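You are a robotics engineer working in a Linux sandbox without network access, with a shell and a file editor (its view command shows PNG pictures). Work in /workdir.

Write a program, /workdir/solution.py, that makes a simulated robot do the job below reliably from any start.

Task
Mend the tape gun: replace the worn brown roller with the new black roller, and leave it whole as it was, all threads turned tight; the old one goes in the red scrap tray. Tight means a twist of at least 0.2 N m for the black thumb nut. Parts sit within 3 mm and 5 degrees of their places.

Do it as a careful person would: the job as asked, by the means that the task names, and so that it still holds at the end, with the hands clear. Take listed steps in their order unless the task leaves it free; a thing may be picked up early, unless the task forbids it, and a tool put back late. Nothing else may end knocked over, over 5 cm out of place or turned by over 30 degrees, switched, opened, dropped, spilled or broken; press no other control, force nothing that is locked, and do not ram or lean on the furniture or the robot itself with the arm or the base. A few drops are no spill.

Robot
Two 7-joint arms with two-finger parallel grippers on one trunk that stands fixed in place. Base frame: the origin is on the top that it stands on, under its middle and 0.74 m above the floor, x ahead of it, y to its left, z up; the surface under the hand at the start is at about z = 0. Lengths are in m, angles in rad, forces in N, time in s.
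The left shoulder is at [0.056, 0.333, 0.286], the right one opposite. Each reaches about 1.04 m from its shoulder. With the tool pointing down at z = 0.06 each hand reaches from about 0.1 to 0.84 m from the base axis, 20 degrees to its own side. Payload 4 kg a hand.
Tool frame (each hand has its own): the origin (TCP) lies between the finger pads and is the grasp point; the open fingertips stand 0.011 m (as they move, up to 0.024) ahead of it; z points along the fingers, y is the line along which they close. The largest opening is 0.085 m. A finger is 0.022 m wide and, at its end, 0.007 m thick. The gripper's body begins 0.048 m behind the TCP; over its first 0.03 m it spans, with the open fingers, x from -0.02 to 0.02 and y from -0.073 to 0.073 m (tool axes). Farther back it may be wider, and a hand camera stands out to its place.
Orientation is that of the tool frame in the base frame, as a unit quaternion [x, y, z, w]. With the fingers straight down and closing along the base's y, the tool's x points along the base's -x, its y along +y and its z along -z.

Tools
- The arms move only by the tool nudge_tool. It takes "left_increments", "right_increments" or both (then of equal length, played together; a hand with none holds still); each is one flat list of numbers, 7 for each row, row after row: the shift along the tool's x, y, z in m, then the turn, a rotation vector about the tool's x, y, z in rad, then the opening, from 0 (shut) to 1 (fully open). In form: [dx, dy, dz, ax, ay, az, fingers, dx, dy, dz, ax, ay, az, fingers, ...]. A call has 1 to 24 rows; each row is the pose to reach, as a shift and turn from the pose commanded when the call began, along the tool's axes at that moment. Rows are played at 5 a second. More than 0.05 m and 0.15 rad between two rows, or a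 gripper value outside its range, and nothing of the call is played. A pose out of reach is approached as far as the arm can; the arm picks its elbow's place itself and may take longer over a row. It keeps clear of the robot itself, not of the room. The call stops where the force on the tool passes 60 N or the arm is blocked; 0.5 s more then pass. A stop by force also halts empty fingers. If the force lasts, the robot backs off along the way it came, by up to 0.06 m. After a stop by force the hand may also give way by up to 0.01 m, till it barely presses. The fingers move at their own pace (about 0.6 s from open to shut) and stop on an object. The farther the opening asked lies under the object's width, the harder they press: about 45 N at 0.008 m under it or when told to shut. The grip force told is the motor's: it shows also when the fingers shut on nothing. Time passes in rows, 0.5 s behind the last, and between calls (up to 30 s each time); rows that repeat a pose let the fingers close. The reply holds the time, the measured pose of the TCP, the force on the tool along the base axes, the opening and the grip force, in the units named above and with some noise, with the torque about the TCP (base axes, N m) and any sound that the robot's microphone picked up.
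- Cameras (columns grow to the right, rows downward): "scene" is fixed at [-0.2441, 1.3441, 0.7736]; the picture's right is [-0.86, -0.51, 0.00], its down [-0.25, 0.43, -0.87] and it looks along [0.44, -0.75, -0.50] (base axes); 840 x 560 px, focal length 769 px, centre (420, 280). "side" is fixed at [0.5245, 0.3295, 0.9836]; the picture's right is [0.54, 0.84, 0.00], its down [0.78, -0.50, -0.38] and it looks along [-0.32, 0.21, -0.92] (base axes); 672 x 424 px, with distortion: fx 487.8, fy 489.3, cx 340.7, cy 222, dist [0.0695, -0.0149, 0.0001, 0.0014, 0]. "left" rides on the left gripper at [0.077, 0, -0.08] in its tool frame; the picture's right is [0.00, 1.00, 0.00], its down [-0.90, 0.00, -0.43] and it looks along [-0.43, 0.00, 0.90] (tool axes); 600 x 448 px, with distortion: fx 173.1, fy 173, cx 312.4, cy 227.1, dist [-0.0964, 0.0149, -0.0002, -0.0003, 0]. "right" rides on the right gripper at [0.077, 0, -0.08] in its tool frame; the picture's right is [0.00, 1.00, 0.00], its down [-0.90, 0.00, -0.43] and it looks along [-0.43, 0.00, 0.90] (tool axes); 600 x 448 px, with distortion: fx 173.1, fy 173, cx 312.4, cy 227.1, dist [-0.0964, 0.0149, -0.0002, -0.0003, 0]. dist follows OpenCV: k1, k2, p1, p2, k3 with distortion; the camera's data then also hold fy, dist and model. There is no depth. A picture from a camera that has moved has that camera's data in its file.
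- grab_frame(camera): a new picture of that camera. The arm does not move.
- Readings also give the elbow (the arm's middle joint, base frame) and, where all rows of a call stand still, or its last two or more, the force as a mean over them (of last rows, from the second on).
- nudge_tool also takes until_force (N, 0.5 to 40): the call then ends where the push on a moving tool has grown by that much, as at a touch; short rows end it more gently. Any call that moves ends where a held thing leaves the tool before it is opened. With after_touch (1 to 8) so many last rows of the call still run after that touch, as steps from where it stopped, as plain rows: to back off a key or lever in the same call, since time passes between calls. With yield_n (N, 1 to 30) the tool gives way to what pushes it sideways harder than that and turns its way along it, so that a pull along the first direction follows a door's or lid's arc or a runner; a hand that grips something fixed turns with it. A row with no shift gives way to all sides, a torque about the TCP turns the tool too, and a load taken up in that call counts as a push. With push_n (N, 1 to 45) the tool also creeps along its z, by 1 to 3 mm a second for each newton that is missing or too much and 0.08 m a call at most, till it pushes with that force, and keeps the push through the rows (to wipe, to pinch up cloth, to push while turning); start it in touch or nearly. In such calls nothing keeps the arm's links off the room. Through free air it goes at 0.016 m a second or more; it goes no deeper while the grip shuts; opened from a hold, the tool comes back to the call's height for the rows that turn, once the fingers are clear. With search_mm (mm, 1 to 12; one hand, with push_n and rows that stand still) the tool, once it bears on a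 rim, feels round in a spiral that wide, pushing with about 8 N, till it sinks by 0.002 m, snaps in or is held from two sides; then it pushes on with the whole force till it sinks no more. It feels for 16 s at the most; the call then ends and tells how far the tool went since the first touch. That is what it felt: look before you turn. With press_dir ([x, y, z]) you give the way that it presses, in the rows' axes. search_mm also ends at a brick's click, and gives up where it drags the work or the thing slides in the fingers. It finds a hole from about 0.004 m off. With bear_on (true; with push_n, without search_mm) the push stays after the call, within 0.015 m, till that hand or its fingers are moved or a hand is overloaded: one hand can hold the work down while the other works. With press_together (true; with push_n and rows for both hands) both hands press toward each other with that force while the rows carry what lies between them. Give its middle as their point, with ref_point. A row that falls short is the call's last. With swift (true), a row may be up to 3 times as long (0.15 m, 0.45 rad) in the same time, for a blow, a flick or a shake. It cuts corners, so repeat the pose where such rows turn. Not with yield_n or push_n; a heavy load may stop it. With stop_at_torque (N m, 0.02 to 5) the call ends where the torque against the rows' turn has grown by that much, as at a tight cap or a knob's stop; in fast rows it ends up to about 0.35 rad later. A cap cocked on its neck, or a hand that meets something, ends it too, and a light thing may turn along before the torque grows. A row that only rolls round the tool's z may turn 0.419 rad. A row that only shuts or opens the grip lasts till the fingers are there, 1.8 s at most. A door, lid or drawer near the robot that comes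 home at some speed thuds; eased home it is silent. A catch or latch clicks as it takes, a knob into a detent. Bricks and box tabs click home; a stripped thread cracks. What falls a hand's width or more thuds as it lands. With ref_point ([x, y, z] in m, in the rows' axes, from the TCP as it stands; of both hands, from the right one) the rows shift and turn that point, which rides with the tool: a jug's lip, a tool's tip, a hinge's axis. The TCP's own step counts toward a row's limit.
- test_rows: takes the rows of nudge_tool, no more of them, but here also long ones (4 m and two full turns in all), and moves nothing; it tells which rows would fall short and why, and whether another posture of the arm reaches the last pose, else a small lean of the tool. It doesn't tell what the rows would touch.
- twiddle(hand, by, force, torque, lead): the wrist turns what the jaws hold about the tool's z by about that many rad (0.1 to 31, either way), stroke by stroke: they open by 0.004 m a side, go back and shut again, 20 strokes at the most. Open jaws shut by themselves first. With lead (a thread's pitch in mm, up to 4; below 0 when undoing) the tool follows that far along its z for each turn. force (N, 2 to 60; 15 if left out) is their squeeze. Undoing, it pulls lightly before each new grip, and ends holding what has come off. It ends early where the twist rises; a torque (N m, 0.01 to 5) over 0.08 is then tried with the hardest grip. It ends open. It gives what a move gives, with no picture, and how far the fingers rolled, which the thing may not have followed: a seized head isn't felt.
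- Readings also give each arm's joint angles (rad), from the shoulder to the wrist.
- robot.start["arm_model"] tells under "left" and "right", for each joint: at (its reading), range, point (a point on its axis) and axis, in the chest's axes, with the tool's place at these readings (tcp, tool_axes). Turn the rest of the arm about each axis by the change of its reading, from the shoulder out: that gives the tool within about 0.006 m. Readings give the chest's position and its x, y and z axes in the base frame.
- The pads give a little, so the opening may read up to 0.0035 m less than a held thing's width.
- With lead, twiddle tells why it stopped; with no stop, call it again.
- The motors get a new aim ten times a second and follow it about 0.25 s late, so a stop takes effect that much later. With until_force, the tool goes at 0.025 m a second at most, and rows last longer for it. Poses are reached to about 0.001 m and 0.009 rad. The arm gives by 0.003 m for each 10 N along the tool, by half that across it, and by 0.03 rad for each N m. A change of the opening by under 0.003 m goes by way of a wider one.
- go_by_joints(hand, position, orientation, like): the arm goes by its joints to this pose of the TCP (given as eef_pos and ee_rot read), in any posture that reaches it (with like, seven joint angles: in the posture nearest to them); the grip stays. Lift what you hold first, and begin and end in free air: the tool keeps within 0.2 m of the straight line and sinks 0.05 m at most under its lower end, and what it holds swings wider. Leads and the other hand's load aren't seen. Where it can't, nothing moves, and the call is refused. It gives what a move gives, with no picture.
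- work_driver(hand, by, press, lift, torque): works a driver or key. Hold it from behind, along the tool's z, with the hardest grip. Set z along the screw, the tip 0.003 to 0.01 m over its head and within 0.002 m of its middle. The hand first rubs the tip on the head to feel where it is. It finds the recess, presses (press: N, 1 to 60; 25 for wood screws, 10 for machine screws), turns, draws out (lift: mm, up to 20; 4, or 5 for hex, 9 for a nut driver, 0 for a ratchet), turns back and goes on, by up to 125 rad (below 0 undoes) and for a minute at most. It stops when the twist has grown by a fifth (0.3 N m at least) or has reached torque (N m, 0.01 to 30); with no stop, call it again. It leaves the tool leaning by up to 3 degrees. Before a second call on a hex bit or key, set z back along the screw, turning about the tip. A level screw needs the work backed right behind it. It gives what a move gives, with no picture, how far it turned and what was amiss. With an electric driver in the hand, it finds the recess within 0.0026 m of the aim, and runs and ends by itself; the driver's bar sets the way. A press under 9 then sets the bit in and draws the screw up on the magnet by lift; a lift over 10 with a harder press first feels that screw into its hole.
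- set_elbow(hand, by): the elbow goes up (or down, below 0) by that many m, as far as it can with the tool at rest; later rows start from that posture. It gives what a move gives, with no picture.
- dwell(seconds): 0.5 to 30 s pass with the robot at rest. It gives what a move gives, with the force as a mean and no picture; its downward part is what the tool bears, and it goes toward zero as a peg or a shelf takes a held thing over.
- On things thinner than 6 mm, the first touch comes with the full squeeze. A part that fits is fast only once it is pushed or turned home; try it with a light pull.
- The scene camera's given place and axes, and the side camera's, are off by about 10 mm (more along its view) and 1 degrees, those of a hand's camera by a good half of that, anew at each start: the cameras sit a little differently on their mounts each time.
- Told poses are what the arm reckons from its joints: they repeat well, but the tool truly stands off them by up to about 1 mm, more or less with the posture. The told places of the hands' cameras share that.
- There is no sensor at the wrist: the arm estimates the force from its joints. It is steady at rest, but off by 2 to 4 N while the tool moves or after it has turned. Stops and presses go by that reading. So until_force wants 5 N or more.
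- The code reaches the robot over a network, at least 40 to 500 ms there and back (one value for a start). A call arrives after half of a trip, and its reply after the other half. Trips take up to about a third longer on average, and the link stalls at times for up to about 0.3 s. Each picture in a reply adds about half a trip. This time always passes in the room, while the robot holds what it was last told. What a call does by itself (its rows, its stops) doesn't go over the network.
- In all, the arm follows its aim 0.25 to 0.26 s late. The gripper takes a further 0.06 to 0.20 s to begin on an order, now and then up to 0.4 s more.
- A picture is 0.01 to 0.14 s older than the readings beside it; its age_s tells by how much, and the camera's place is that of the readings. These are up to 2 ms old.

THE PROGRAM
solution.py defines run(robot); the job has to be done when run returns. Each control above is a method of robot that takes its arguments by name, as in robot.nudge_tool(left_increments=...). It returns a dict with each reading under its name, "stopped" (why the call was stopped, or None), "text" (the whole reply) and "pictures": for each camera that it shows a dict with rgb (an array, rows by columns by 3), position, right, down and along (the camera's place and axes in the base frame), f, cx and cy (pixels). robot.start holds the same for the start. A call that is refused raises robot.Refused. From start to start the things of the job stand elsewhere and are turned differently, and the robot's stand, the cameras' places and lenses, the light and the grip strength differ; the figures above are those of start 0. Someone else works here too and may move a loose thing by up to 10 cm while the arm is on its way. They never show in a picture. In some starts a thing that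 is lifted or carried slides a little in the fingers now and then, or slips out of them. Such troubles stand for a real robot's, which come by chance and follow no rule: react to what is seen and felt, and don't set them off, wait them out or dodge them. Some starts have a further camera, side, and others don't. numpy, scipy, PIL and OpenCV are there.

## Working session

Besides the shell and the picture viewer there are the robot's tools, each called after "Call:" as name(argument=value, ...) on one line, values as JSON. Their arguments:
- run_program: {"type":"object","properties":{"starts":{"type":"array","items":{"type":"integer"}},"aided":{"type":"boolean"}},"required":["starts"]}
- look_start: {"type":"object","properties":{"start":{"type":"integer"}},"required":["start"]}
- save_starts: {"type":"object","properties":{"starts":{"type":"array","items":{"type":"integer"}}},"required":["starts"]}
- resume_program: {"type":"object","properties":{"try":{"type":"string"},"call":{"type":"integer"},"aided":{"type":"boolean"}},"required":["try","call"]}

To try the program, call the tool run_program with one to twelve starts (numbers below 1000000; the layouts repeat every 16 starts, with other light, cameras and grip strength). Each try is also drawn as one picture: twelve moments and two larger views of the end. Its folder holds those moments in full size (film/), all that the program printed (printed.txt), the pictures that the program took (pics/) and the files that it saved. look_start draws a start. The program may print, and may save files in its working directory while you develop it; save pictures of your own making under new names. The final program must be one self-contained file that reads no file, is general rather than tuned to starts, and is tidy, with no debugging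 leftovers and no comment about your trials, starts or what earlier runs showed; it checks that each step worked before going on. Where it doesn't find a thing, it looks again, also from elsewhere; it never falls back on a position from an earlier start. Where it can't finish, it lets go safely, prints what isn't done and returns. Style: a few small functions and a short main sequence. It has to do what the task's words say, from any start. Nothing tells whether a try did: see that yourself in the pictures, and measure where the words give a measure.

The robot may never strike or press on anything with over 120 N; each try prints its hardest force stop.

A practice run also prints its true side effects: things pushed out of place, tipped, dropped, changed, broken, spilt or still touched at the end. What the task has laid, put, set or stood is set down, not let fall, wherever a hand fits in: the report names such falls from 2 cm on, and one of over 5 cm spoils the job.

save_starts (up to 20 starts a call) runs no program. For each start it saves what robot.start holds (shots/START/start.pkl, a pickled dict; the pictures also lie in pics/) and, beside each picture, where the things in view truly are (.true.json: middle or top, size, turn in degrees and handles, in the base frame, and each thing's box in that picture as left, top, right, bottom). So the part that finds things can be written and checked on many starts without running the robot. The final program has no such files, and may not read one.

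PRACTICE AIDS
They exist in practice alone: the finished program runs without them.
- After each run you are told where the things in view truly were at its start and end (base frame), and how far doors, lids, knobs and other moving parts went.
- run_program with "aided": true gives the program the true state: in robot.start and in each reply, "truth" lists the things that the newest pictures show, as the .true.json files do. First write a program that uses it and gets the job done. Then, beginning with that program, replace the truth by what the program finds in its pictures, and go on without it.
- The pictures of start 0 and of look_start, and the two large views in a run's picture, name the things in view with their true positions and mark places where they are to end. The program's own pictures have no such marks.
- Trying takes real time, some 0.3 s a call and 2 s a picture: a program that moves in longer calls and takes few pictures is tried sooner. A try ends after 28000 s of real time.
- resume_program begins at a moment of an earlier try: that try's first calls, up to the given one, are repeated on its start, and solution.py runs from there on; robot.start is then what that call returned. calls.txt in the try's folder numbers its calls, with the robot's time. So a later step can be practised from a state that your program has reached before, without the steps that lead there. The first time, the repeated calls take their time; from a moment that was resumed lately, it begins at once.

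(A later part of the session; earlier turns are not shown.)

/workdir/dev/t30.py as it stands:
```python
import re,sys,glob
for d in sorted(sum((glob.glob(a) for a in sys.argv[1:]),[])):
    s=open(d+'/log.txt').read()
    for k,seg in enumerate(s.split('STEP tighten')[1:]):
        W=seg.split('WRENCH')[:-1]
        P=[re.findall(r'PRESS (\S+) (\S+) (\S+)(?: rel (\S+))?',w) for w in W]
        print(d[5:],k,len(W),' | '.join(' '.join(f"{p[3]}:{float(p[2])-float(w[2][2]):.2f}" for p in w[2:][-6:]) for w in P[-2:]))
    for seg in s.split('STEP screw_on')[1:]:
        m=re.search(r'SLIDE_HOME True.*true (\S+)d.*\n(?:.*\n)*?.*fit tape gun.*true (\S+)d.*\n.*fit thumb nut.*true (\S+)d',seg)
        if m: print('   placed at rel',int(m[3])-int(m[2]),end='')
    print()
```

```bash
cd /workdir; sed -n 354,1128p runs/032_start128/log.txt | grep -E "WRENCH|!!|STEP" | cut -c1-190; python dev/t30.py 'runs/032_*'
```

```text
[679 1042s] STEP tighten thumb nut rt 2206
[714 1078s]   WRENCH (1,) False (239.5 576.0 60.0) -1.4d tilt 0.0 err (0.5 1.0 0.5) true 21d 0
[741 1106s]   WRENCH (1,) False (238.6 576.0 60.0) -1.3d tilt 0.0 err (0.6 1.0 0.5) true -69d 0
[766 1131s]   WRENCH (1,) False (238.8 575.9 60.0) -1.2d tilt 0.0 err (0.8 0.9 0.5) true -150d 0
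[789 1156s]   WRENCH (1,) False (238.9 576.8 60.0) -1.4d tilt 0.0 err (0.9 1.8 0.5) true 129d 0
[812 1179s]   WRENCH (1,) False (240.1 577.1 60.0) -1.8d tilt 0.0 err (1.1 1.1 0.5) true 41d 0
[829 1198s]   WRENCH (1,) False (241.6 577.1 60.0) -2.4d tilt 0.0 err (1.6 1.1 1.5) true 3d 0
[840 1211s]   WRENCH (1,) False (243.8 578.9 60.0) -3.8d tilt 0.0 err (0.8 0.9 1.5) true 1d 0
[851 1223s]   WRENCH (1,) False (239.7 577.3 60.0) -2.5d tilt 0.0 err (2.7 1.3 1.5) true 2d 0
[862 1235s]   WRENCH (1,) False (240.0 579.0 60.0) -3.2d tilt 0.0 err (1.0 1.0 1.5) true 2d 0
[875 1249s]   WRENCH (1,) False (247.7 582.4 60.0) -5.8d tilt 0.0 err (2.7 1.4 1.5) true -8d 0
[886 1262s]   WRENCH (1,) False (248.2 583.7 60.0) -6.1d tilt 0.0 err (1.2 0.7 1.5) true -8d 0
[897 1274s]   WRENCH (1,) False (248.9 583.2 60.0) -6.2d tilt 0.0 err (0.9 0.2 1.5) true -8d 0
[908 1286s]   WRENCH (1,) False (250.3 584.3 60.0) -6.1d tilt 0.0 err (2.3 1.3 1.5) true -8d 0
[919 1299s]   WRENCH (1,) False (250.5 585.3 60.0) -6.4d tilt 0.0 err (1.5 0.3 1.5) true -8d 0
[919 1299s] !! tighten: a thumb nut does not get tight
[940 1323s]   WRENCH (1,) False (251.2 586.9 60.0) -8.0d tilt 0.0 err (2.2 0.9 1.5) true -10d 0
[953 1337s]   WRENCH (1,) False (252.6 587.0 60.0) -8.9d tilt 0.0 err (2.6 1.0 1.5) true -12d 0
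[966 1351s]   WRENCH (1,) False (253.6 588.8 60.0) -10.3d tilt 0.0 err (2.6 0.8 1.5) true -14d 0
[977 1364s]   WRENCH (1,) False (254.7 588.5 60.0) -11.1d tilt 0.0 err (1.7 0.5 1.5) true -14d 0
[988 1376s]   WRENCH (1,) False (255.2 588.7 60.0) -11.1d tilt 0.0 err (1.2 -0.3 1.5) true -15d 0
[1001 1390s]   WRENCH (1,) False (256.6 589.5 60.0) -11.8d tilt 0.0 err (2.6 0.5 1.5) true -15d 0
[1012 1402s]   WRENCH (1,) False (257.4 589.2 60.0) -12.2d tilt 0.0 err (1.4 0.2 1.5) true -16d 0
[1023 1414s]   WRENCH (1,) False (258.1 588.8 60.0) -12.2d tilt 0.0 err (1.1 0.8 1.5) true -16d 0
[1034 1426s]   WRENCH (1,) False (258.5 589.1 60.0) -12.6d tilt 0.0 err (1.5 0.1 1.5) true -17d 0
[1045 1439s]   WRENCH (1,) False (260.0 589.2 60.0) -12.6d tilt 0.0 err (2.0 0.2 1.5) true -17d 0
[1056 1451s]   WRENCH (1,) False (261.2 589.9 60.0) -12.8d tilt 0.0 err (2.2 0.9 1.5) true -17d 0
[1067 1463s]   WRENCH (1,) False (261.2 589.6 60.0) -13.0d tilt 0.0 err (1.2 0.6 1.5) true -17d 0
[1078 1475s]   WRENCH (1,) False (261.4 589.9 60.0) -13.0d tilt 0.0 err (1.4 -0.1 1.5) true -17d 0
[1089 1488s]   WRENCH (1,) False (262.9 590.0 60.0) -13.2d tilt 0.0 err (1.9 0.0 1.5) true -17d 0
[1089 1488s] !! tighten: a thumb nut does not get tight
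[1108 1510s]   WRENCH (1,) False (262.6 590.3 60.0) -13.4d tilt 0.0 err (0.6 0.3 1.5) true -18d 0
[1121 1524s]   WRENCH (1,) False (263.9 591.6 60.0) -14.2d tilt 0.0 err (1.9 0.6 1.5) true -19d 0
[1132 1536s]   WRENCH (1,) False (264.4 592.0 60.0) -14.7d tilt 0.0 err (1.4 1.0 1.5) true -19d 0
[1143 1548s]   WRENCH (1,) False (266.0 592.2 60.0) -14.9d tilt 0.0 err (1.0 0.2 1.5) true -19d 0
[1154 1561s]   WRENCH (1,) False (274.1 594.4 60.0) -17.1d tilt 0.0 err (2.1 0.4 1.5) true -22d 0
[1167 1574s]   WRENCH (1,) False (275.7 595.6 60.0) -19.8d tilt 0.0 err (2.7 0.6 1.5) true -24d 0
[1178 1587s]   WRENCH (1,) False (276.0 596.1 60.0) -20.4d tilt 0.0 err (1.0 0.1 1.5) true -25d 0
[1187 1597s]   WRENCH (1,) True (276.7 597.6 60.0) -26.9d tilt 0.0 err (0.7 0.6 1.5) true -32d 0
[1189 1599s] STEP tighten thumb nut rt 4125
[1224 1635s]   WRENCH (1,) False (239.8 523.6 60.0) -27.2d tilt 0.0 err (0.8 1.6 0.5) true -4d 0
[1251 1663s]   WRENCH (1,) False (239.0 524.4 60.0) -27.5d tilt 0.0 err (1.0 1.4 0.5) true -95d 0
[1278 1691s]   WRENCH (1,) False (238.7 524.8 60.0) -27.8d tilt 0.0 err (0.7 0.8 0.5) true 175d 0
[1305 1719s]   WRENCH (1,) False (239.2 525.7 60.0) -28.1d tilt 0.0 err (0.2 1.7 0.5) true 85d 0
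[1332 1746s]   WRENCH (1,) False (238.3 526.6 60.0) -28.3d tilt 0.0 err (0.3 1.6 1.5) true -5d 0
[1351 1767s]   WRENCH (1,) True (238.0 527.1 60.0) -38.4d tilt 0.0 err (1.0 1.1 1.5) true -57d 0
[1353 1769s] STEP put_back tape gun rt 4705
[1363 1784s] STEP withdraw rt 4734
032_start122 0 6 67:-0.06 58:-0.10 49:-0.25 41:-0.07 32:-0.11 23:-0.09 | 22:0.00 14:0.07 5:0.20 -3:0.21 -8:0.25
032_start122 1 6 67:-0.25 58:-0.20 49:-0.16 40:-0.24 31:-0.10 22:-0.21 | 13:0.12 5:0.18 -3:0.20 -11:0.41 -19:0.52 -20:0.10
   placed at rel 21   placed at rel 22
032_start123 0 6 68:0.23 59:0.20 50:0.09 41:-0.05 32:0.11 23:0.27 | 23:0.00 14:0.09 6:0.32 -2:0.29 -10:0.61 -12:0.49
032_start123 1 6 67:0.01 58:0.12 49:0.28 40:0.20 31:0.00 23:0.21 | 14:0.12 5:0.30 -3:0.15 -11:0.32 -18:0.28 -19:0.27
   placed at rel 23   placed at rel 22
032_start124 0 6 68:0.25 59:0.01 50:0.10 41:0.07 32:-0.12 23:0.20 | 23:0.00 15:0.07 6:0.17 -2:0.38 -6:0.18
032_start124 1 7 6:0.43 -3:0.30 -11:0.50 -17:0.30 -21:0.62 -21:0.44 | -21:0.00 -21:0.21
   placed at rel 22   placed at rel 22
032_start125 0 6 67:0.12 58:0.00 49:0.17 40:0.29 31:0.20 22:0.30 | 14:0.13 5:0.17 -3:0.33 -11:0.35 -16:0.37 -17:0.40
032_start125 1 8 -23:0.00 -23:0.36 -23:0.60 | -23:0.00 -24:0.57
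   placed at rel 22   placed at rel 23
032_start126 0 7 51:0.00 43:0.11 34:-0.06 29:0.01 31:0.05 | 24:0.00 15:0.06 6:0.01 -1:0.09 -10:0.32 -15:0.22
032_start126 1 6 67:-0.12 59:0.07 49:-0.17 41:0.01 31:-0.02 23:-0.21 | 23:0.00 14:0.17 6:0.13 -2:0.42 -10:0.44 -15:0.28
   placed at rel 21   placed at rel 21
032_start127 0 6 68:-0.04 59:-0.01 50:-0.13 41:-0.12 32:-0.02 23:0.03 | 23:0.00 14:0.02 6:0.14 -3:0.24 -10:0.47 -12:0.42
032_start127 1 6 68:0.03 59:0.06 50:0.06 41:0.08 32:0.05 23:0.16 | 22:0.00 14:-0.03 6:0.06 -2:0.12 -10:0.28 -14:0.43
   placed at rel 22   placed at rel 22
032_start128 0 36 -5:0.00 -5:0.06 -5:-0.05 | -6:0.00 -5:0.11
032_start128 1 6 68:-0.09 59:-0.03 50:0.05 41:0.14 32:0.21 23:0.22 | 14:0.04 5:0.22 -3:0.13 -11:0.29 -18:0.39 -19:0.18
   placed at rel 22   placed at rel 23
032_start129 0 6 68:0.16 59:0.18 50:0.11 42:0.17 33:0.24 24:0.18 | 24:0.00 15:0.14 7:0.25 -1:0.49 -9:0.34 -11:0.53
032_start129 1 6 68:0.16 59:0.18 50:0.21 41:0.24 32:0.21 23:0.20 | 14:0.04 7:0.26 -2:0.48 -10:0.55 -16:0.47 -22:0.46
   placed at rel 22   placed at rel 22
032_start130 0 6 68:0.02 59:0.06 50:0.05 41:0.06 32:0.03 24:0.18 | 15:0.08 7:0.26 -2:0.26 -9:0.31 -16:0.51 -16:0.12
032_start130 1 7 6:0.09 -2:0.38 -8:0.35 -16:0.50 -19:0.53 -20:0.29 | -21:0.00 -20:0.13
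   placed at rel 22   placed at rel 22
032_start131 0 6 68:0.21 59:0.31 50:0.34 41:0.27 32:0.26 23:0.34 | 23:0.00 15:0.16 7:0.27 -2:0.41 -9:0.48 -12:0.44
032_start131 1 6 68:0.19 59:0.16 50:0.26 41:0.22 32:0.24 23:0.24 | 23:0.00 14:0.17 6:0.26 -2:0.36 -7:0.34
   placed at rel 23   placed at rel 22
032_start132 0 6 67:-0.06 58:-0.05 49:-0.19 40:-0.34 31:-0.15 22:-0.14 | 22:0.00 14:0.02 6:0.15 -2:0.30 -10:0.50 -14:0.47
032_start132 1 7 -3:0.16 -11:0.27 -18:0.41 -19:0.10 -20:0.21 -20:0.02 | -20:0.00 -20:0.15
   placed at rel 22   placed at rel 22
032_start133 0 6 68:0.03 59:-0.04 50:0.15 41:0.12 32:0.03 24:0.18 | 24:0.00 15:0.21 7:0.17 -2:0.23 -9:0.30 -14:0.31
032_start133 1 7 -21:0.20 -30:0.09 -39:0.16 -47:0.11 -55:0.31 -63:0.33 | -63:0.00 -65:0.27
   placed at rel 23   placed at rel 22
```

```bash
cd /workdir; awk '/^\[(81[2-9]|8[2-8][0-9]) /' runs/032_start128/log.txt | cut -c1-170
```

```text
[812 1179s]   p254 fit tape gun xyc 0.99 (238.8 535.1 0.0) -1.8d tilt 0.0 err (0.9 1.3 0.0) true -1d 0 
[812 1179s]   WRENCH (1,) False (240.1 577.1 60.0) -1.8d tilt 0.0 err (1.1 1.1 0.5) true 41d 0
[815 1185s]   PRESS 89.3 19.8 0.01 rel 42
[816 1186s]   PRESS 89.0 24.3 0.03 rel 42
[817 1187s]   PRESS 88.7 18.5 -0.04 rel 42
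[818 1188s]   PRESS 88.4 22.5 0.02 rel 33
[819 1188s]   p255 fit tape gun xyc 0.90 (239.7 536.4 0.0) -2.4d tilt 0.0 err (0.6 1.0 0.0) true -2d 0 
[819 1188s]   p255 fit tape gun xyc 0.91 (239.7 536.4 0.0) -2.4d tilt 0.0 err (0.6 1.0 0.0) true -2d 0 
[820 1190s]   PRESS 87.9 22.8 0.03 rel 24
[821 1190s]   p256 fit tape gun xyc 0.89 (239.5 536.5 0.0) -2.4d tilt 0.0 err (0.3 1.0 0.0) true -2d 0 
[821 1190s]   p256 fit tape gun xyc 0.89 (239.5 536.5 0.0) -2.4d tilt 0.0 err (0.3 1.0 0.0) true -2d 0 
[822 1192s]   PRESS 87.5 22.4 0.16 rel 15
[823 1192s]   p257 fit tape gun xyc 0.85 (239.9 536.5 0.0) -2.3d tilt 0.0 err (0.8 1.2 0.0) true -2d 0 
[823 1192s]   p257 fit tape gun xyc 0.76 (239.6 536.5 0.0) -2.5d tilt 0.0 err (0.4 1.0 0.0) true -2d 0 
[824 1193s]   PRESS 87.1 19.4 0.34 rel 7
[825 1193s]   p258 fit tape gun xyc 0.84 (239.8 536.7 0.0) -2.4d tilt 0.0 err (0.6 1.2 0.0) true -2d 0 
[825 1193s]   p258 fit tape gun xyc 0.83 (239.8 536.7 0.0) -2.5d tilt 0.0 err (0.5 1.2 0.0) true -2d 0 
[826 1195s]   PRESS 84.9 21.9 0.22 rel 5
[827 1195s]   p259 fit tape gun xyc 0.84 (240.0 536.5 0.0) -2.5d tilt 0.0 err (0.7 1.0 0.0) true -2d 0 
[827 1195s]   p259 fit tape gun xyc 0.70 (239.8 536.5 0.0) -2.7d tilt 0.0 err (0.4 0.8 0.0) true -2d 0 
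[829 1198s]   p260 fit tape gun xyc 0.99 (239.9 535.2 0.0) -2.4d tilt 0.0 err (1.7 0.8 0.0) true -2d 0 
[829 1198s]   WRENCH (1,) False (241.6 577.1 60.0) -2.4d tilt 0.0 err (1.6 1.1 1.5) true 3d 0
[832 1203s]   PRESS 88.8 21.5 -0.06 rel 4
[833 1204s]   PRESS 88.6 19.6 -0.12 rel 4
[834 1205s]   PRESS 88.3 21.3 -0.13 rel 5
[835 1206s]   PRESS 85.9 20.2 -0.11 rel 5
[836 1206s]   p261 fit tape gun xyc 0.87 (240.0 536.6 0.0) -3.1d tilt 0.0 err (0.5 0.5 0.0) true -3d 0 
[836 1206s]   p261 fit tape gun xyc 0.85 (240.1 536.5 0.0) -3.1d tilt 0.0 err (0.5 0.4 0.0) true -3d 0 
[837 1208s]   PRESS 84.2 19.7 0.18 rel 5
[838 1208s]   p262 fit tape gun xyc 0.88 (240.3 537.0 0.0) -3.3d tilt 0.0 err (0.7 0.7 0.0) true -3d 0 
[838 1208s]   p262 fit tape gun xyc 0.88 (240.3 537.0 0.0) -3.3d tilt 0.0 err (0.6 0.7 0.0) true -3d 0 
[840 1211s]   p263 fit tape gun xyc 1.00 (241.0 537.0 0.0) -3.8d tilt 0.0 err (1.1 0.3 0.0) true -4d 0 
[840 1211s]   WRENCH (1,) False (243.8 578.9 60.0) -3.8d tilt 0.0 err (0.8 0.9 1.5) true 1d 0
[843 1215s]   PRESS 88.8 18.4 0.1 rel 5
[844 1216s]   PRESS 88.6 21.6 0.03 rel 5
[845 1218s]   PRESS 88.1 23.9 0.07 rel 6
[846 1219s]   PRESS 86.1 17.8 0.12 rel 6
[847 1219s]   p264 fit tape gun xyc 0.84 (241.0 538.3 0.0) -4.2d tilt 0.0 err (0.8 1.1 0.0) true -4d 0 
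[847 1219s]   p264 fit tape gun xyc 0.83 (241.0 538.3 0.0) -4.2d tilt 0.0 err (0.8 1.1 0.0) true -4d 0 
[848 1220s]   PRESS 84.6 19.4 0.27 rel 5
[849 1220s]   p265 fit tape gun xyc 0.88 (241.4 538.5 0.0) -4.2d tilt 0.0 err (1.2 1.4 0.0) true -4d 0 
[849 1220s]   p265 fit tape gun xyc 0.88 (241.4 538.5 0.0) -4.3d tilt 0.0 err (1.1 1.3 0.0) true -4d 0 
[850 1223s]    MOVED new black roller [0.209, 0.534, 0.027] -84.0 0 by 6
[850 1223s]    MOVED blue guard [0.22, 0.541, 0.029] -2.0 0 by 6
[850 1223s]    MOVED orange side cover [0.225, 0.535, 0.063] -1.0 0 by 5
[850 1223s]    MOVED black thumb nut [0.237, 0.576, 0.065] 2.0 0 by 7
[851 1223s]   p266 fit tape gun xyc 0.75 (237.8 535.4 0.0) -2.5d tilt 0.0 err (1.6 0.8 0.0) true -2d 0 
[851 1223s]   WRENCH (1,) False (239.7 577.3 60.0) -2.5d tilt 0.0 err (2.7 1.3 1.5) true 2d 0
[854 1227s]   PRESS 89.0 19.2 -0.01 rel 5
[855 1229s]   PRESS 88.7 24.5 -0.03 rel 5
[856 1230s]   PRESS 88.4 19.6 -0.02 rel 5
[857 1231s]   PRESS 86.8 20.2 -0.14 rel 5
[858 1231s]   p267 fit tape gun xyc 0.87 (237.3 537.1 0.0) -3.1d tilt 0.0 err (0.7 0.9 0.0) true -3d 0 
[858 1231s]   p267 fit tape gun xyc 0.86 (237.3 537.1 0.0) -3.1d tilt 0.0 err (0.7 1.0 0.0) true -3d 0 
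[859 1233s]   PRESS 85.0 19.3 0.27 rel 5
[860 1233s]   p268 fit tape gun xyc 0.93 (237.6 537.5 0.0) -3.2d tilt 0.0 err (1.0 1.3 0.0) true -3d 0 
[860 1233s]   p268 fit tape gun xyc 0.90 (237.6 537.5 0.0) -3.2d tilt 0.0 err (1.0 1.3 0.0) true -3d 0 
[862 1235s]   p269 fit tape gun xyc 0.99 (237.7 537.1 0.0) -3.2d tilt 0.0 err (1.1 -0.0 0.0) true -3d 0 
[862 1235s]   WRENCH (1,) False (240.0 579.0 60.0) -3.2d tilt 0.0 err (1.0 1.0 1.5) true 2d 0
[865 1240s]   PRESS 88.9 19.9 0.04 rel 5
[866 1241s]   PRESS 88.7 26.3 -0.07 rel 5
[867 1242s]   PRESS 88.5 21.1 -0.04 rel 5
[868 1243s]   PRESS 86.9 16.9 0.09 rel 5
[869 1243s]   p270 fit tape gun xyc 0.85 (237.5 537.8 0.0) -3.3d tilt 0.0 err (0.8 0.4 0.0) true -3d 0 
[869 1243s]   p270 fit tape gun xyc 0.86 (237.5 537.8 0.0) -3.3d tilt 0.0 err (0.8 0.5 0.0) true -3d 0 
[870 1245s]   PRESS 85.3 17.5 0.27 rel 4
[871 1245s]   p271 fit tape gun xyc 0.87 (237.4 538.0 0.0) -3.4d tilt 0.0 err (0.7 0.6 0.0) true -3d 0 
[871 1245s]   p271 fit tape gun xyc 0.90 (237.4 538.1 0.0) -3.4d tilt 0.0 err (0.7 0.7 0.0) true -3d 0 
[872 1246s]   PRESS 84.8 22.3 0.3 rel -3
[873 1246s]   p272 fit tape gun xyc 0.87 (237.4 538.0 0.0) -3.5d tilt 0.0 err (0.6 0.6 0.0) true -3d 0 
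[873 1246s]   p272 fit tape gun xyc 0.74 (237.1 538.3 0.0) -3.8d tilt 0.0 err (0.2 0.6 0.0) true -3d 0 
[874 1249s]    MOVED new black roller [0.215, 0.54, 0.027] -87.0 0 by 6
[874 1249s]    MOVED blue guard [0.227, 0.547, 0.029] -5.0 0 by 7
[874 1249s]    MOVED orange side cover [0.231, 0.54, 0.063] -5.0 0 by 5
[874 1249s]    MOVED black thumb nut [0.245, 0.581, 0.065] -8.0 0 by 6
[875 1249s]   p273 fit tape gun xyc 0.93 (243.4 540.7 0.0) -5.8d tilt 0.0 err (1.3 1.0 0.0) true -5d 0 
[875 1249s]   WRENCH (1,) False (247.7 582.4 60.0) -5.8d tilt 0.0 err (2.7 1.4 1.5) true -8d 0
[878 1254s]   PRESS 88.9 18.6 0.08 rel -3
[879 1255s]   PRESS 88.6 21.6 0.09 rel -3
[880 1256s]   PRESS 88.1 22.7 0.14 rel -3
[881 1257s]   PRESS 85.9 18.5 0.09 rel -3
[882 1257s]   p274 fit tape gun xyc 0.88 (243.6 542.7 0.0) -6.8d tilt 0.0 err (0.9 1.2 0.0) true -6d 0 
[882 1257s]   p274 fit tape gun xyc 0.88 (243.6 542.7 0.0) -6.8d tilt 0.0 err (0.9 1.2 0.0) true -6d 0 
[883 1259s]   PRESS 83.8 18.5 -0.15 rel -3
[884 1259s]   p275 fit tape gun xyc 0.89 (243.8 542.6 0.0) -6.8d tilt 0.0 err (1.1 1.1 0.0) true -6d 0 
[884 1259s]   p275 fit tape gun xyc 0.89 (243.8 542.6 0.0) -6.8d tilt 0.0 err (1.1 1.1 0.0) true -6d 0 
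[886 1262s]   p276 fit tape gun xyc 0.99 (243.7 542.0 0.0) -6.1d tilt 0.0 err (1.4 0.0 0.0) true -6d 0 
[886 1262s]   WRENCH (1,) False (248.2 583.7 60.0) -6.1d tilt 0.0 err (1.2 0.7 1.5) true -8d 0
[889 1266s]   PRESS 89.1 19.2 0.08 rel -3
```

```bash
cd /workdir; grep -n -B12 -A6 "MOVED.*leaflet" runs/032_start133/log.txt | cut -c1-200 | head -70; echo ------; grep -n -B8 -A5 '!!' runs/032_start123/log.txt | cut -c1-180 | head -80
```

```text
717-[993 1293s]   PRESS 87.2 21.7 0.25 rel -63
718-[994 1293s]   p329 fit tape gun xyc 0.92 (238.0 304.1 0.0) -8.9d tilt 0.0 err (-0.0 0.6 0.0) true -9d 0 
719-[994 1293s]   p329 fit tape gun xyc 0.11 (245.2 302.8 0.0) -18.0d tilt 0.0 err (0.6 -8.2 0.0) true -9d 0 
720-[996 1296s]   p330 fit tape gun xyc 1.00 (237.6 301.7 0.0) -9.6d tilt 0.0 err (0.1 0.6 0.0) true -9d 0 
721-[996 1296s]   WRENCH (1,) False (230.6 260.2 60.0) -9.6d tilt 0.0 err (0.6 1.2 1.5) true -73d 0
722-[999 1302s]   PRESS 89.0 12.9 -0.01 rel -64
723-[1000 1303s]   PRESS 88.9 17.9 -0.01 rel -63
724-[1001 1304s]   PRESS 88.8 20.5 0.09 rel -63
725-[1002 1305s]    MOVED new black roller [0.218, 0.309, 0.027] -20.0 0 by 9
726-[1002 1305s]    MOVED blue guard [0.23, 0.314, 0.029] -16.0 0 by 9
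727-[1002 1305s]    MOVED orange side cover [0.232, 0.307, 0.063] -17.0 0 by 7
728-[1002 1305s]    MOVED black thumb nut [0.256, 0.344, 0.065] -30.0 0 by 12
729:[1002 1305s]    MOVED tape gun leaflet [0.501, 0.314, 0.133] -92.0 0 by 6
730-[1002 1305s]   PRESS 88.5 18.7 0.36 rel -65
731-[1003 1305s]   p331 fit tape gun xyc 0.91 (243.8 304.9 0.0) -17.0d tilt 0.0 err (-0.1 1.6 0.0) true -17d 0 
732-[1003 1305s]   p331 fit tape gun xyc 0.90 (243.8 304.9 0.0) -17.0d tilt 0.0 err (-0.1 1.6 0.0) true -17d 0 
733-[1005 1308s]   p332 fit tape gun xyc 0.94 (244.4 302.8 0.0) -17.9d tilt 0.0 err (0.9 1.9 0.0) true -17d 0 
734-[1005 1308s]   WRENCH (1,) True (231.5 262.8 60.0) -17.9d tilt 0.0 err (1.5 1.8 1.5) true -82d 0
735-[1007 1309s]   p333 fit tape gun xyc 0.99 (244.4 302.6 0.0) -17.8d tilt 0.0 err (0.8 1.7 0.0) true -17d 0 
------
91-[149 247s]    MOVED black thumb nut [0.259, 0.105, 0.065] 47.0 0 by 40
92-[149 247s]    MOVED worn brown roller [0.211, 0.114, 0.027] 46.0 0 by 22
93-[149 247s]    MOVED green spares tray [0.293, 0.354, 0.011] -87.0 0 by 61
94-[150 247s]   p50 fit tape gun xyc 0.09 (223.6 128.4 0.0) -0.1d tilt 0.0 err (-7.4 -55.8 0.0) true 47d 0 
95-[157 256s]   p52 fit tape gun xyc 0.94 (227.1 134.0 0.0) 46.9d tilt 0.0 err (-0.3 0.1 0.0) true 47d 0 
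96-[157 256s]   p52 fit tape gun xyc 0.94 (227.1 134.0 0.0) 46.9d tilt 0.0 err (-0.3 0.1 0.0) true 47d 0 
97-[157 256s]   p52 fit tape gun xyc 0.94 (227.1 134.0 0.0) 46.9d tilt 0.0 err (-0.3 0.1 0.0) true 47d 0 
98-[157 256s]   p52 fit tape gun xyc 0.93 (227.1 134.0 0.0) 46.9d tilt 0.0 err (-0.3 0.2 0.0) true 47d 0 
99:[157 256s] !! unscrew: the tape gun was not seen where it had been
100-[169 272s]  SLIDE (0.0 -10.0)
101-[171 276s]   p56 fit tape gun xyc 0.94 (226.8 134.4 0.0) 46.4d tilt 0.0 err (-0.5 -0.0 0.0) true 47d 0 
102-[175 287s]    MOVED orange tape gun [0.282, 0.094, 0.036] -1.0 0 by 60
103-[175 287s]    MOVED black thumb nut [0.228, 0.166, 0.071] 71.0 0 by 31
104-[175 287s]    MOVED black thumb nut [0.226, 0.082, 0.066] -1.0 0 by 39
--
111-[204 331s]    MOVED blue guard [0.213, 0.13, 0.038] 0.0 3 by 9
112-[204 331s]    MOVED orange side cover [0.22, 0.122, 0.071] 0.0 3 by 8
113-[204 331s]    MOVED worn brown roller [0.203, 0.122, 0.036] -1.0 3 by 9
114-[205 331s]   p65 fit tape gun xyzabc 1.00 (228.5 123.9 6.7) -0.3d tilt 3.2 err (0.0 0.3 -0.8) true 0d 3 
115-[206 333s]    MOVED blue guard [0.215, 0.128, 0.03] -1.0 0 by 8
116-[206 333s]    MOVED orange side cover [0.22, 0.121, 0.063] 0.0 0 by 8
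117-[206 333s]    MOVED worn brown roller [0.205, 0.12, 0.027] -2.0 0 by 9
118-[206 333s]    call {'until_force': 8} (231.0 163.5 91.5) F [-0.8, 0.5, -3.1] T -0.11 w 0.024 38.0 STOP 
119:[207 334s] !! unscrew: the thumb nut is still fast on the gun
120-[211 339s]   p66 fit tape gun xyc 1.00 (231.0 120.7 0.0) -0.5d tilt 0.0 err (-0.1 0.1 0.0) true -1d 0 
121-[213 341s]   p67 fit tape gun xyc 1.00 (231.4 120.5 0.0) -0.5d tilt 0.0 err (0.3 -0.1 0.0) true -1d 0 
122-[220 352s]   p68 fit tape gun xyzabc 1.00 (232.0 120.5 0.4) -0.8d tilt 0.3 err (-0.1 -0.4 0.1) true -1d 0 
123-[225 358s]   CARRY thumb nut 4 goals -> (159.7 19.4 122.9) 44.4d tilt 0.2 err (-0.3 0.4 -0.6) true 22d 0 h -91 lean -0
124-[226 358s]   p69 fit thumb nut xyzb 1.00 (160.2 19.7 124.1) 44.4d tilt 0.2 err (0.2 -0.3 0.6) true 22d 0 
```

```bash
cd /workdir; grep -n -B8 -A3 "MOVED green" runs/032_start123/log.txt | cut -c1-200 | head -40; echo -----; grep -n -B12 -A5 '!!' runs/032_start122/log.txt | cut -c1-180 | head -60
```

```text
85-[144 236s]   p48 fit tape gun xyc 1.00 (217.4 128.4 0.0) 1.1d tilt 0.0 err (0.1 0.4 0.0) true 1d 0 
86-[147 242s]   p49 fit tape gun xyc 1.00 (220.1 127.4 0.0) 1.6d tilt 0.0 err (1.0 -0.1 0.0) true 2d 0 
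87-[149 247s]    MOVED orange tape gun [0.288, 0.155, 0.036] 47.0 0 by 54
88-[149 247s]    MOVED blue guard [0.212, 0.127, 0.029] 47.0 0 by 12
89-[149 247s]    MOVED orange side cover [0.22, 0.126, 0.063] 48.0 0 by 11
90-[149 247s]    MOVED black thumb nut [0.197, 0.163, 0.071] 119.0 0 by 25
91-[149 247s]    MOVED black thumb nut [0.259, 0.105, 0.065] 47.0 0 by 40
92-[149 247s]    MOVED worn brown roller [0.211, 0.114, 0.027] 46.0 0 by 22
93:[149 247s]    MOVED green spares tray [0.293, 0.354, 0.011] -87.0 0 by 61
94-[150 247s]   p50 fit tape gun xyc 0.09 (223.6 128.4 0.0) -0.1d tilt 0.0 err (-7.4 -55.8 0.0) true 47d 0 
95-[157 256s]   p52 fit tape gun xyc 0.94 (227.1 134.0 0.0) 46.9d tilt 0.0 err (-0.3 0.1 0.0) true 47d 0 
96-[157 256s]   p52 fit tape gun xyc 0.94 (227.1 134.0 0.0) 46.9d tilt 0.0 err (-0.3 0.1 0.0) true 47d 0 
-----
223-[461 623s]   p136 fit blue guard xyzb 0.83 (253.3 520.8 58.4) 8.7d tilt 0.3 err (1.2 0.8 2.6) true 8d 2 
224-[461 623s]   p136 fit tape gun xyc 1.00 (251.5 520.9 0.0) 8.8d tilt 0.0 err (0.4 0.8 0.0) true 9d 0 
225-[462 624s]    call {'until_force': 8} (232.7 515.9 124.1) F [0.2, 0.6, 1.0] T 0.04 w 0.04 45.8 STOP 
226-[463 634s]    MOVED orange tape gun [0.317, 0.49, 0.036] 9.0 0 by 12
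227-[463 634s]    MOVED new black roller [0.232, 0.504, 0.027] -7.0 0 by 11
228-[463 634s]    call {'push_n': 8, 'search_mm': 3} (238.1 505.7 69.6) F [0.9, 0.7, 0.9] T 0.02 w 0.04 45.5 STOP ['left hand out of reach, approached as far as the arm can: row 2 
229-[464 634s]   p137 fit blue guard xyzb 0.82 (258.7 510.9 5.7) 9.6d tilt 1.6 err (0.5 1.3 0.6) true 8d 1 
230-[464 634s]   p137 fit tape gun xyc 0.23 (256.4 520.6 0.0) 3.6d tilt 0.0 err (-2.8 5.0 0.0) true 9d 0 
231-[471 640s]   p139 fit tape gun xyc 0.99 (258.3 510.6 0.0) 8.3d tilt 0.0 err (1.0 -0.2 0.0) true 9d 0 
232-[471 640s]   p139 fit tape gun xyc 0.99 (258.3 510.6 0.0) 8.3d tilt 0.0 err (1.0 -0.2 0.0) true 9d 0 
233-[471 640s]   p139 fit tape gun xyc 0.99 (258.3 510.6 0.0) 8.2d tilt 0.0 err (1.0 -0.2 0.0) true 9d 0 
234-[471 640s]   p139 fit tape gun xyc 0.98 (258.3 510.6 0.0) 8.3d tilt 0.0 err (1.0 -0.2 0.0) true 9d 0 
235:[471 640s] !! put_on: the tape gun was not seen where it had been
236-[472 643s]   CARRY blue guard 1 goals -> None
237-[486 657s]   CARRY blue guard 32 goals -> (476.6 723.4 84.4) 8.2d tilt 0.2 err (-3.3 2.7 2.6) true 8d 1 h 8 lean 9
238-[487 657s]   p143 fit blue guard xyzb 0.86 (477.9 722.9 83.9) 8.2d tilt 1.4 err (-1.3 1.2 2.4) true 8d 1 
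239-[490 662s]    call {'until_force': 5} (454.2 718.1 66.8) F [-0.6, 1.0, 1.2] T -0.02 w 0.04 44.6 STOP 
240-[493 665s]   p144 fit blue guard xyc 0.77 (477.5 723.5 0.0) 7.6d tilt 0.0 err (-0.4 1.8 0.2) true 8d 0 
```

```bash
cd /workdir; sed -n 1,110p runs/032_start123/log.txt | cut -c1-180; ls runs/032_start123 runs/032_start123/film; sed -n 145,152p runs/032_start123/calls.txt | cut -c1-400
```

```text
[0 0s] STEP unscrew thumb nut rt 0
[4 0s]  USE left (209.1 98.4 0.0) 0.0d tilt 0.0 err (-3.8 -23.7 0.0) true -1d 0
[14 37s]   p5 fit tape gun xyc 0.93 (213.5 124.6 0.0) -0.2d tilt 0.0 err (0.5 2.3 0.0) true -1d 0 
[14 37s]   p5 fit tape gun xyc 0.94 (213.5 124.6 0.0) -0.2d tilt 0.0 err (0.5 2.3 0.0) true -1d 0 
[14 37s]   p5 fit tape gun xyc 0.93 (213.5 124.6 0.0) -0.2d tilt 0.0 err (0.5 2.3 0.0) true -1d 0 
[14 37s]   p5 fit tape gun xyc 0.91 (213.6 124.6 0.0) -0.2d tilt 0.0 err (0.6 2.3 0.0) true -1d 0 
[18 44s]   p6 fit tape gun xyc 0.97 (212.6 121.9 0.0) -0.2d tilt 0.0 err (-0.4 -0.3 0.0) true -1d 0 mount (-3.12 -1.20 4.44 -0.15 0.62 0.30)
[21 49s]   p7 fit tape gun xyc 0.97 (212.6 122.6 0.0) -0.5d tilt 0.0 err (-0.5 0.0 0.0) true -1d 0 mount (-1.71 -1.39 4.79 -0.21 0.28 0.50)
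[24 52s]   p8 fit tape gun xyc 0.97 (213.0 122.6 0.0) -0.5d tilt 0.0 err (-0.2 0.0 0.0) true -1d 0 mount (-2.54 -1.22 5.22 -0.14 0.35 0.60)
[27 57s]   p9 fit tape gun xyc 0.97 (213.0 122.7 0.0) -0.5d tilt 0.0 err (-0.2 0.1 0.0) true -1d 0 mount (-2.61 -1.26 5.27 -0.15 0.36 0.61)
[30 60s]   p10 fit tape gun xyc 0.97 (213.0 122.8 0.0) -0.6d tilt 0.0 err (-0.2 0.2 0.0) true -1d 0 mount (-3.02 -1.29 5.07 -0.17 0.40 0.64)
[33 64s]   p11 fit tape gun xyc 0.97 (213.0 122.9 0.0) -0.6d tilt 0.0 err (-0.2 0.2 0.0) true -1d 0 mount (-2.85 -1.39 5.05 -0.19 0.36 0.65)
[50 82s]   p16 fit new roller xy 1.00 (188.3 244.7 0.0) 0.0d tilt 0.0 err (-0.7 0.7 0.0) true -141d 0 
[57 88s]   p18 fit red scrap tray xyc 1.00 (287.4 -147.0 0.0) 122.1d tilt 0.0 err (-0.6 0.0 0.0) true -58d 0 
[57 88s]   p18 fit red scrap tray xyc 1.00 (287.4 -147.0 0.0) 122.1d tilt 0.0 err (-0.6 0.0 0.0) true -58d 0 
[60 92s]   p19 fit tape gun xyc 1.00 (212.8 122.6 0.0) -0.5d tilt 0.0 err (-0.3 0.0 0.0) true -1d 0 
[62 94s]   p20 fit tape gun xyc 1.00 (213.0 122.5 0.0) -0.6d tilt 0.0 err (-0.2 -0.2 0.0) true -1d 0 
[67 102s]   PRESS 88.6 26.9 0.19 rel 0
[68 103s]   PRESS 88.6 21.9 0.16 rel 0
[69 104s]   PRESS 88.6 23.2 0.12 rel 0
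[70 105s]   PRESS 88.5 24.0 0.05 rel 9
[71 105s]   p21 fit tape gun xyc 0.94 (213.1 122.7 0.0) -0.6d tilt 0.0 err (-0.2 -0.0 0.0) true -1d 0 
[71 105s]   p21 fit tape gun xyc 0.18 (219.4 123.3 0.0) 7.9d tilt 0.0 err (9.9 9.2 0.0) true -1d 0 
[72 107s]   PRESS 88.5 19.7 0.01 rel 18
[73 107s]   p22 fit tape gun xyc 0.97 (213.0 122.8 0.0) -0.6d tilt 0.0 err (-0.2 0.1 0.0) true -1d 0 
[73 107s]   p22 fit tape gun xyc 0.50 (213.3 123.0 0.0) 0.1d tilt 0.0 err (0.5 0.9 0.0) true -1d 0 
[74 109s]   PRESS 88.5 21.0 -0.15 rel 27
[75 109s]   p23 fit tape gun xyc 0.99 (213.2 122.7 0.0) -0.6d tilt 0.0 err (0.0 0.0 0.0) true -1d 0 
[75 109s]   p23 fit tape gun xyc 0.23 (215.6 123.1 0.0) 2.8d tilt 0.0 err (4.0 3.8 0.0) true -1d 0 
[76 111s]   PRESS 88.4 25.5 0.08 rel 36
[77 111s]   p24 fit tape gun xyc 0.98 (213.3 122.6 0.0) -0.6d tilt 0.0 err (0.1 -0.1 0.0) true -1d 0 
[77 111s]   p24 fit tape gun xyc 0.20 (221.0 123.4 0.0) 10.1d tilt 0.0 err (12.3 11.6 0.0) true -1d 0 
[78 113s]   PRESS 88.3 20.7 -0.05 rel 45
[79 113s]   p25 fit tape gun xyc 0.97 (213.2 122.7 0.0) -0.6d tilt 0.0 err (0.0 0.0 0.0) true -1d 0 
[79 113s]   p25 fit tape gun xyc 0.17 (220.6 123.6 0.0) 9.7d tilt 0.0 err (11.8 11.4 0.0) true -1d 0 
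[80 114s]   PRESS 88.3 21.5 0.04 rel 54
[81 114s]   p26 fit tape gun xyc 0.92 (213.4 122.5 0.0) -0.5d tilt 0.0 err (0.2 -0.1 0.0) true -1d 0 
[81 114s]   p26 fit tape gun xyc 0.14 (219.8 123.7 0.0) 9.2d tilt 0.0 err (10.9 10.9 0.0) true -1d 0 
[82 116s]   PRESS 88.0 21.3 0.18 rel 63
[83 116s]   p27 fit tape gun xyc 0.96 (213.2 122.6 0.0) -0.5d tilt 0.0 err (0.0 -0.0 0.0) true -1d 0 
[83 116s]   p27 fit tape gun xyc 0.14 (220.6 123.7 0.0) 9.4d tilt 0.0 err (11.7 11.2 0.0) true -1d 0 
[84 118s]   PRESS 88.0 25.0 0.0 rel 72
[85 118s]   p28 fit tape gun xyc 0.95 (213.4 122.5 0.0) -0.5d tilt 0.0 err (0.2 -0.1 0.0) true -1d 0 
[85 118s]   p28 fit tape gun xyc 0.10 (219.6 121.2 0.0) 10.5d tilt 0.0 err (11.1 9.9 0.0) true -1d 0 
[87 121s]   p29 fit tape gun xyc 1.00 (212.9 122.6 0.0) -0.6d tilt 0.0 err (-0.3 -0.1 0.0) true -1d 0 
[87 121s]   WRENCH (-1,) False (213.4 164.6 59.0) -0.6d tilt 0.0 err (0.4 0.6 -0.5) true 71d 0
[90 128s]   p30 fit tape gun xyc 1.00 (213.5 123.0 0.0) -0.7d tilt 0.0 err (0.2 0.2 0.0) true -1d 0 
[93 134s]   p31 fit tape gun xyc 1.00 (213.4 123.3 0.0) -0.5d tilt 0.0 err (0.3 0.8 0.0) true 0d 0 
[96 140s]   p32 fit tape gun xyc 1.00 (213.2 122.8 0.0) -0.3d tilt 0.0 err (0.2 0.5 0.0) true 0d 0 
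[99 146s]   p33 fit tape gun xyc 0.99 (213.1 123.6 0.0) -0.3d tilt 0.0 err (0.1 0.2 0.0) true 0d 0 
[102 153s]   p34 fit tape gun xyc 1.00 (214.4 122.4 0.0) -0.2d tilt 0.0 err (0.4 1.1 0.0) true 0d 0 
[104 159s]    MOVED blue guard [0.201, 0.133, 0.029] -2.0 0 by 6
[104 159s]    MOVED orange side cover [0.206, 0.126, 0.063] -2.0 0 by 6
[104 159s]    MOVED black thumb nut [0.218, 0.168, 0.067] -114.0 0 by 6
[104 159s]    MOVED black thumb nut [0.215, 0.084, 0.065] -2.0 0 by 5
[104 159s]    MOVED worn brown roller [0.19, 0.125, 0.027] -2.0 0 by 5
[105 159s]   p35 fit tape gun xyc 1.00 (216.2 126.6 0.0) -1.7d tilt 0.0 err (0.5 -0.1 0.0) true -1d 0 
[107 165s]    MOVED blue guard [0.197, 0.129, 0.029] 0.0 0 by 6
[107 165s]    MOVED orange side cover [0.202, 0.122, 0.063] 1.0 0 by 5
[107 165s]    MOVED black thumb nut [0.212, 0.164, 0.067] -24.0 0 by 6
[107 165s]    MOVED black thumb nut [0.213, 0.08, 0.065] 0.0 0 by 5
[107 165s]    MOVED worn brown roller [0.186, 0.121, 0.027] 0.0 0 by 6
[108 165s]   p36 fit tape gun xyc 0.97 (213.1 122.9 0.0) 0.4d tilt 0.0 err (0.3 0.1 0.0) true 0d 0 
[111 171s]   p37 fit tape gun xyc 1.00 (214.7 121.8 0.0) 0.3d tilt 0.0 err (-0.0 0.0 0.0) true 1d 0 
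[114 177s]   p38 fit tape gun xyc 1.00 (213.8 123.2 0.0) 0.3d tilt 0.0 err (0.1 0.4 0.0) true 0d 0 
[116 183s]    MOVED blue guard [0.201, 0.133, 0.029] -1.0 0 by 5
[116 183s]    MOVED black thumb nut [0.217, 0.168, 0.068] -114.0 0 by 5
[116 183s]    MOVED worn brown roller [0.19, 0.125, 0.027] -1.0 0 by 5
[117 183s]   p39 fit tape gun xyc 1.00 (216.6 127.1 0.0) -1.0d tilt 0.0 err (0.2 1.0 0.0) true -1d 0 
[119 189s]    MOVED blue guard [0.198, 0.129, 0.029] 1.0 0 by 5
[119 189s]    MOVED orange side cover [0.203, 0.122, 0.063] 1.0 0 by 5
[119 189s]    MOVED black thumb nut [0.213, 0.164, 0.068] -24.0 0 by 6
[119 189s]    MOVED black thumb nut [0.214, 0.08, 0.065] 1.0 0 by 5
[119 189s]    MOVED worn brown roller [0.187, 0.12, 0.027] 1.0 0 by 6
[120 189s]   p40 fit tape gun xyc 0.97 (213.7 122.7 0.0) 0.9d tilt 0.0 err (0.3 0.5 0.0) true 1d 0 
[122 194s]    MOVED worn brown roller [0.189, 0.125, 0.027] -1.0 0 by 5
[123 194s]   p41 fit tape gun xyc 1.00 (215.6 126.6 0.0) -0.4d tilt 0.0 err (0.4 0.0 0.0) true 0d 0 
[126 200s]   p42 fit tape gun xyc 1.00 (215.9 127.5 0.0) -0.3d tilt 0.0 err (0.9 0.1 0.0) true 0d 0 
[128 206s]    MOVED worn brown roller [0.189, 0.121, 0.027] 1.0 0 by 5
[129 206s]   p43 fit tape gun xyc 1.00 (214.7 124.0 0.0) 1.2d tilt 0.0 err (0.4 0.1 0.0) true 1d 0 
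[132 212s]   p44 fit tape gun xyc 0.97 (216.2 122.0 0.0) 1.8d tilt 0.0 err (0.2 0.7 0.0) true 2d 0 
[135 218s]   p45 fit tape gun xyc 1.00 (215.7 123.2 0.0) 1.8d tilt 0.0 err (0.7 -0.1 0.0) true 2d 0 
[138 224s]   p46 fit tape gun xyc 1.00 (216.4 121.4 0.0) 2.3d tilt 0.0 err (0.7 0.6 0.0) true 3d 0 
[141 230s]   p47 fit tape gun xyc 1.00 (217.8 124.2 0.0) 1.7d tilt 0.0 err (0.7 0.8 0.0) true 2d 0 
[144 236s]   p48 fit tape gun xyc 1.00 (217.4 128.4 0.0) 1.1d tilt 0.0 err (0.1 0.4 0.0) true 1d 0 
[147 242s]   p49 fit tape gun xyc 1.00 (220.1 127.4 0.0) 1.6d tilt 0.0 err (1.0 -0.1 0.0) true 2d 0 
[149 247s]    MOVED orange tape gun [0.288, 0.155, 0.036] 47.0 0 by 54
[149 247s]    MOVED blue guard [0.212, 0.127, 0.029] 47.0 0 by 12
[149 247s]    MOVED orange side cover [0.22, 0.126, 0.063] 48.0 0 by 11
[149 247s]    MOVED black thumb nut [0.197, 0.163, 0.071] 119.0 0 by 25
[149 247s]    MOVED black thumb nut [0.259, 0.105, 0.065] 47.0 0 by 40
[149 247s]    MOVED worn brown roller [0.211, 0.114, 0.027] 46.0 0 by 22
[149 247s]    MOVED green spares tray [0.293, 0.354, 0.011] -87.0 0 by 61
[150 247s]   p50 fit tape gun xyc 0.09 (223.6 128.4 0.0) -0.1d tilt 0.0 err (-7.4 -55.8 0.0) true 47d 0 
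[157 256s]   p52 fit tape gun xyc 0.94 (227.1 134.0 0.0) 46.9d tilt 0.0 err (-0.3 0.1 0.0) true 47d 0 
[157 256s]   p52 fit tape gun xyc 0.94 (227.1 134.0 0.0) 46.9d tilt 0.0 err (-0.3 0.1 0.0) true 47d 0 
[157 256s]   p52 fit tape gun xyc 0.94 (227.1 134.0 0.0) 46.9d tilt 0.0 err (-0.3 0.1 0.0) true 47d 0 
[157 256s]   p52 fit tape gun xyc 0.93 (227.1 134.0 0.0) 46.9d tilt 0.0 err (-0.3 0.2 0.0) true 47d 0 
[157 256s] !! unscrew: the tape gun was not seen where it had been
[169 272s]  SLIDE (0.0 -10.0)
[171 276s]   p56 fit tape gun xyc 0.94 (226.8 134.4 0.0) 46.4d tilt 0.0 err (-0.5 -0.0 0.0) true 47d 0 
[175 287s]    MOVED orange tape gun [0.282, 0.094, 0.036] -1.0 0 by 60
[175 287s]    MOVED black thumb nut [0.228, 0.166, 0.071] 71.0 0 by 31
[175 287s]    MOVED black thumb nut [0.226, 0.082, 0.066] -1.0 0 by 39
[175 287s]    MOVED worn brown roller [0.201, 0.123, 0.027] -2.0 0 by 13
[178 289s]   p57 fit tape gun xyc 0.99 (227.2 124.8 0.0) -1.4d tilt 0.0 err (-0.5 0.3 0.0) true -1d 0 
[190 306s]   p61 fit tape gun xyc 1.00 (227.4 123.8 0.0) -1.1d tilt 0.0 err (-0.0 -0.3 0.0) true -1d 0 
[192 307s]   p62 fit tape gun xyc 1.00 (227.3 123.9 0.0) -1.2d tilt 0.0 err (-0.3 -0.3 0.0) true -1d 0 
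[197 317s]   p63 fit tape gun xyc 1.00 (227.4 123.7 0.0) -0.8d tilt 0.0 err (0.1 -0.2 0.0) true -1d 0 
[200 323s]   p64 fit tape gun xyc 0.99 (230.3 122.1 0.0) -0.9d tilt 0.0 err (-0.1 0.1 0.0) true -1d 0 
runs/032_start123:
calls.txt
film
film.png
fits.pkl
log.txt
pics
printed.txt
search.pkl
solution.py

runs/032_start123/film:
00_0s.png
01_62s.png
02_99s.png
03_165s.png
04_236s.png
05_363s.png
06_500s.png
07_731s.png
08_857s.png
09_1060s.png
10_1239s.png
11_1495s.png
145 237.2 s nudge_tool
146 241.5 s nudge_tool
147 241.8 s grab_frame
148 243.0 s nudge_tool
149 247.2 s nudge_tool
150 247.5 s grab_frame
151 248.0 s test_rows
152 248.3 s test_rows
```

```bash
cd /workdir; FULL=1 python dev/show.py 2 32_123:48,49,50,52
```

```text
(no output)
```

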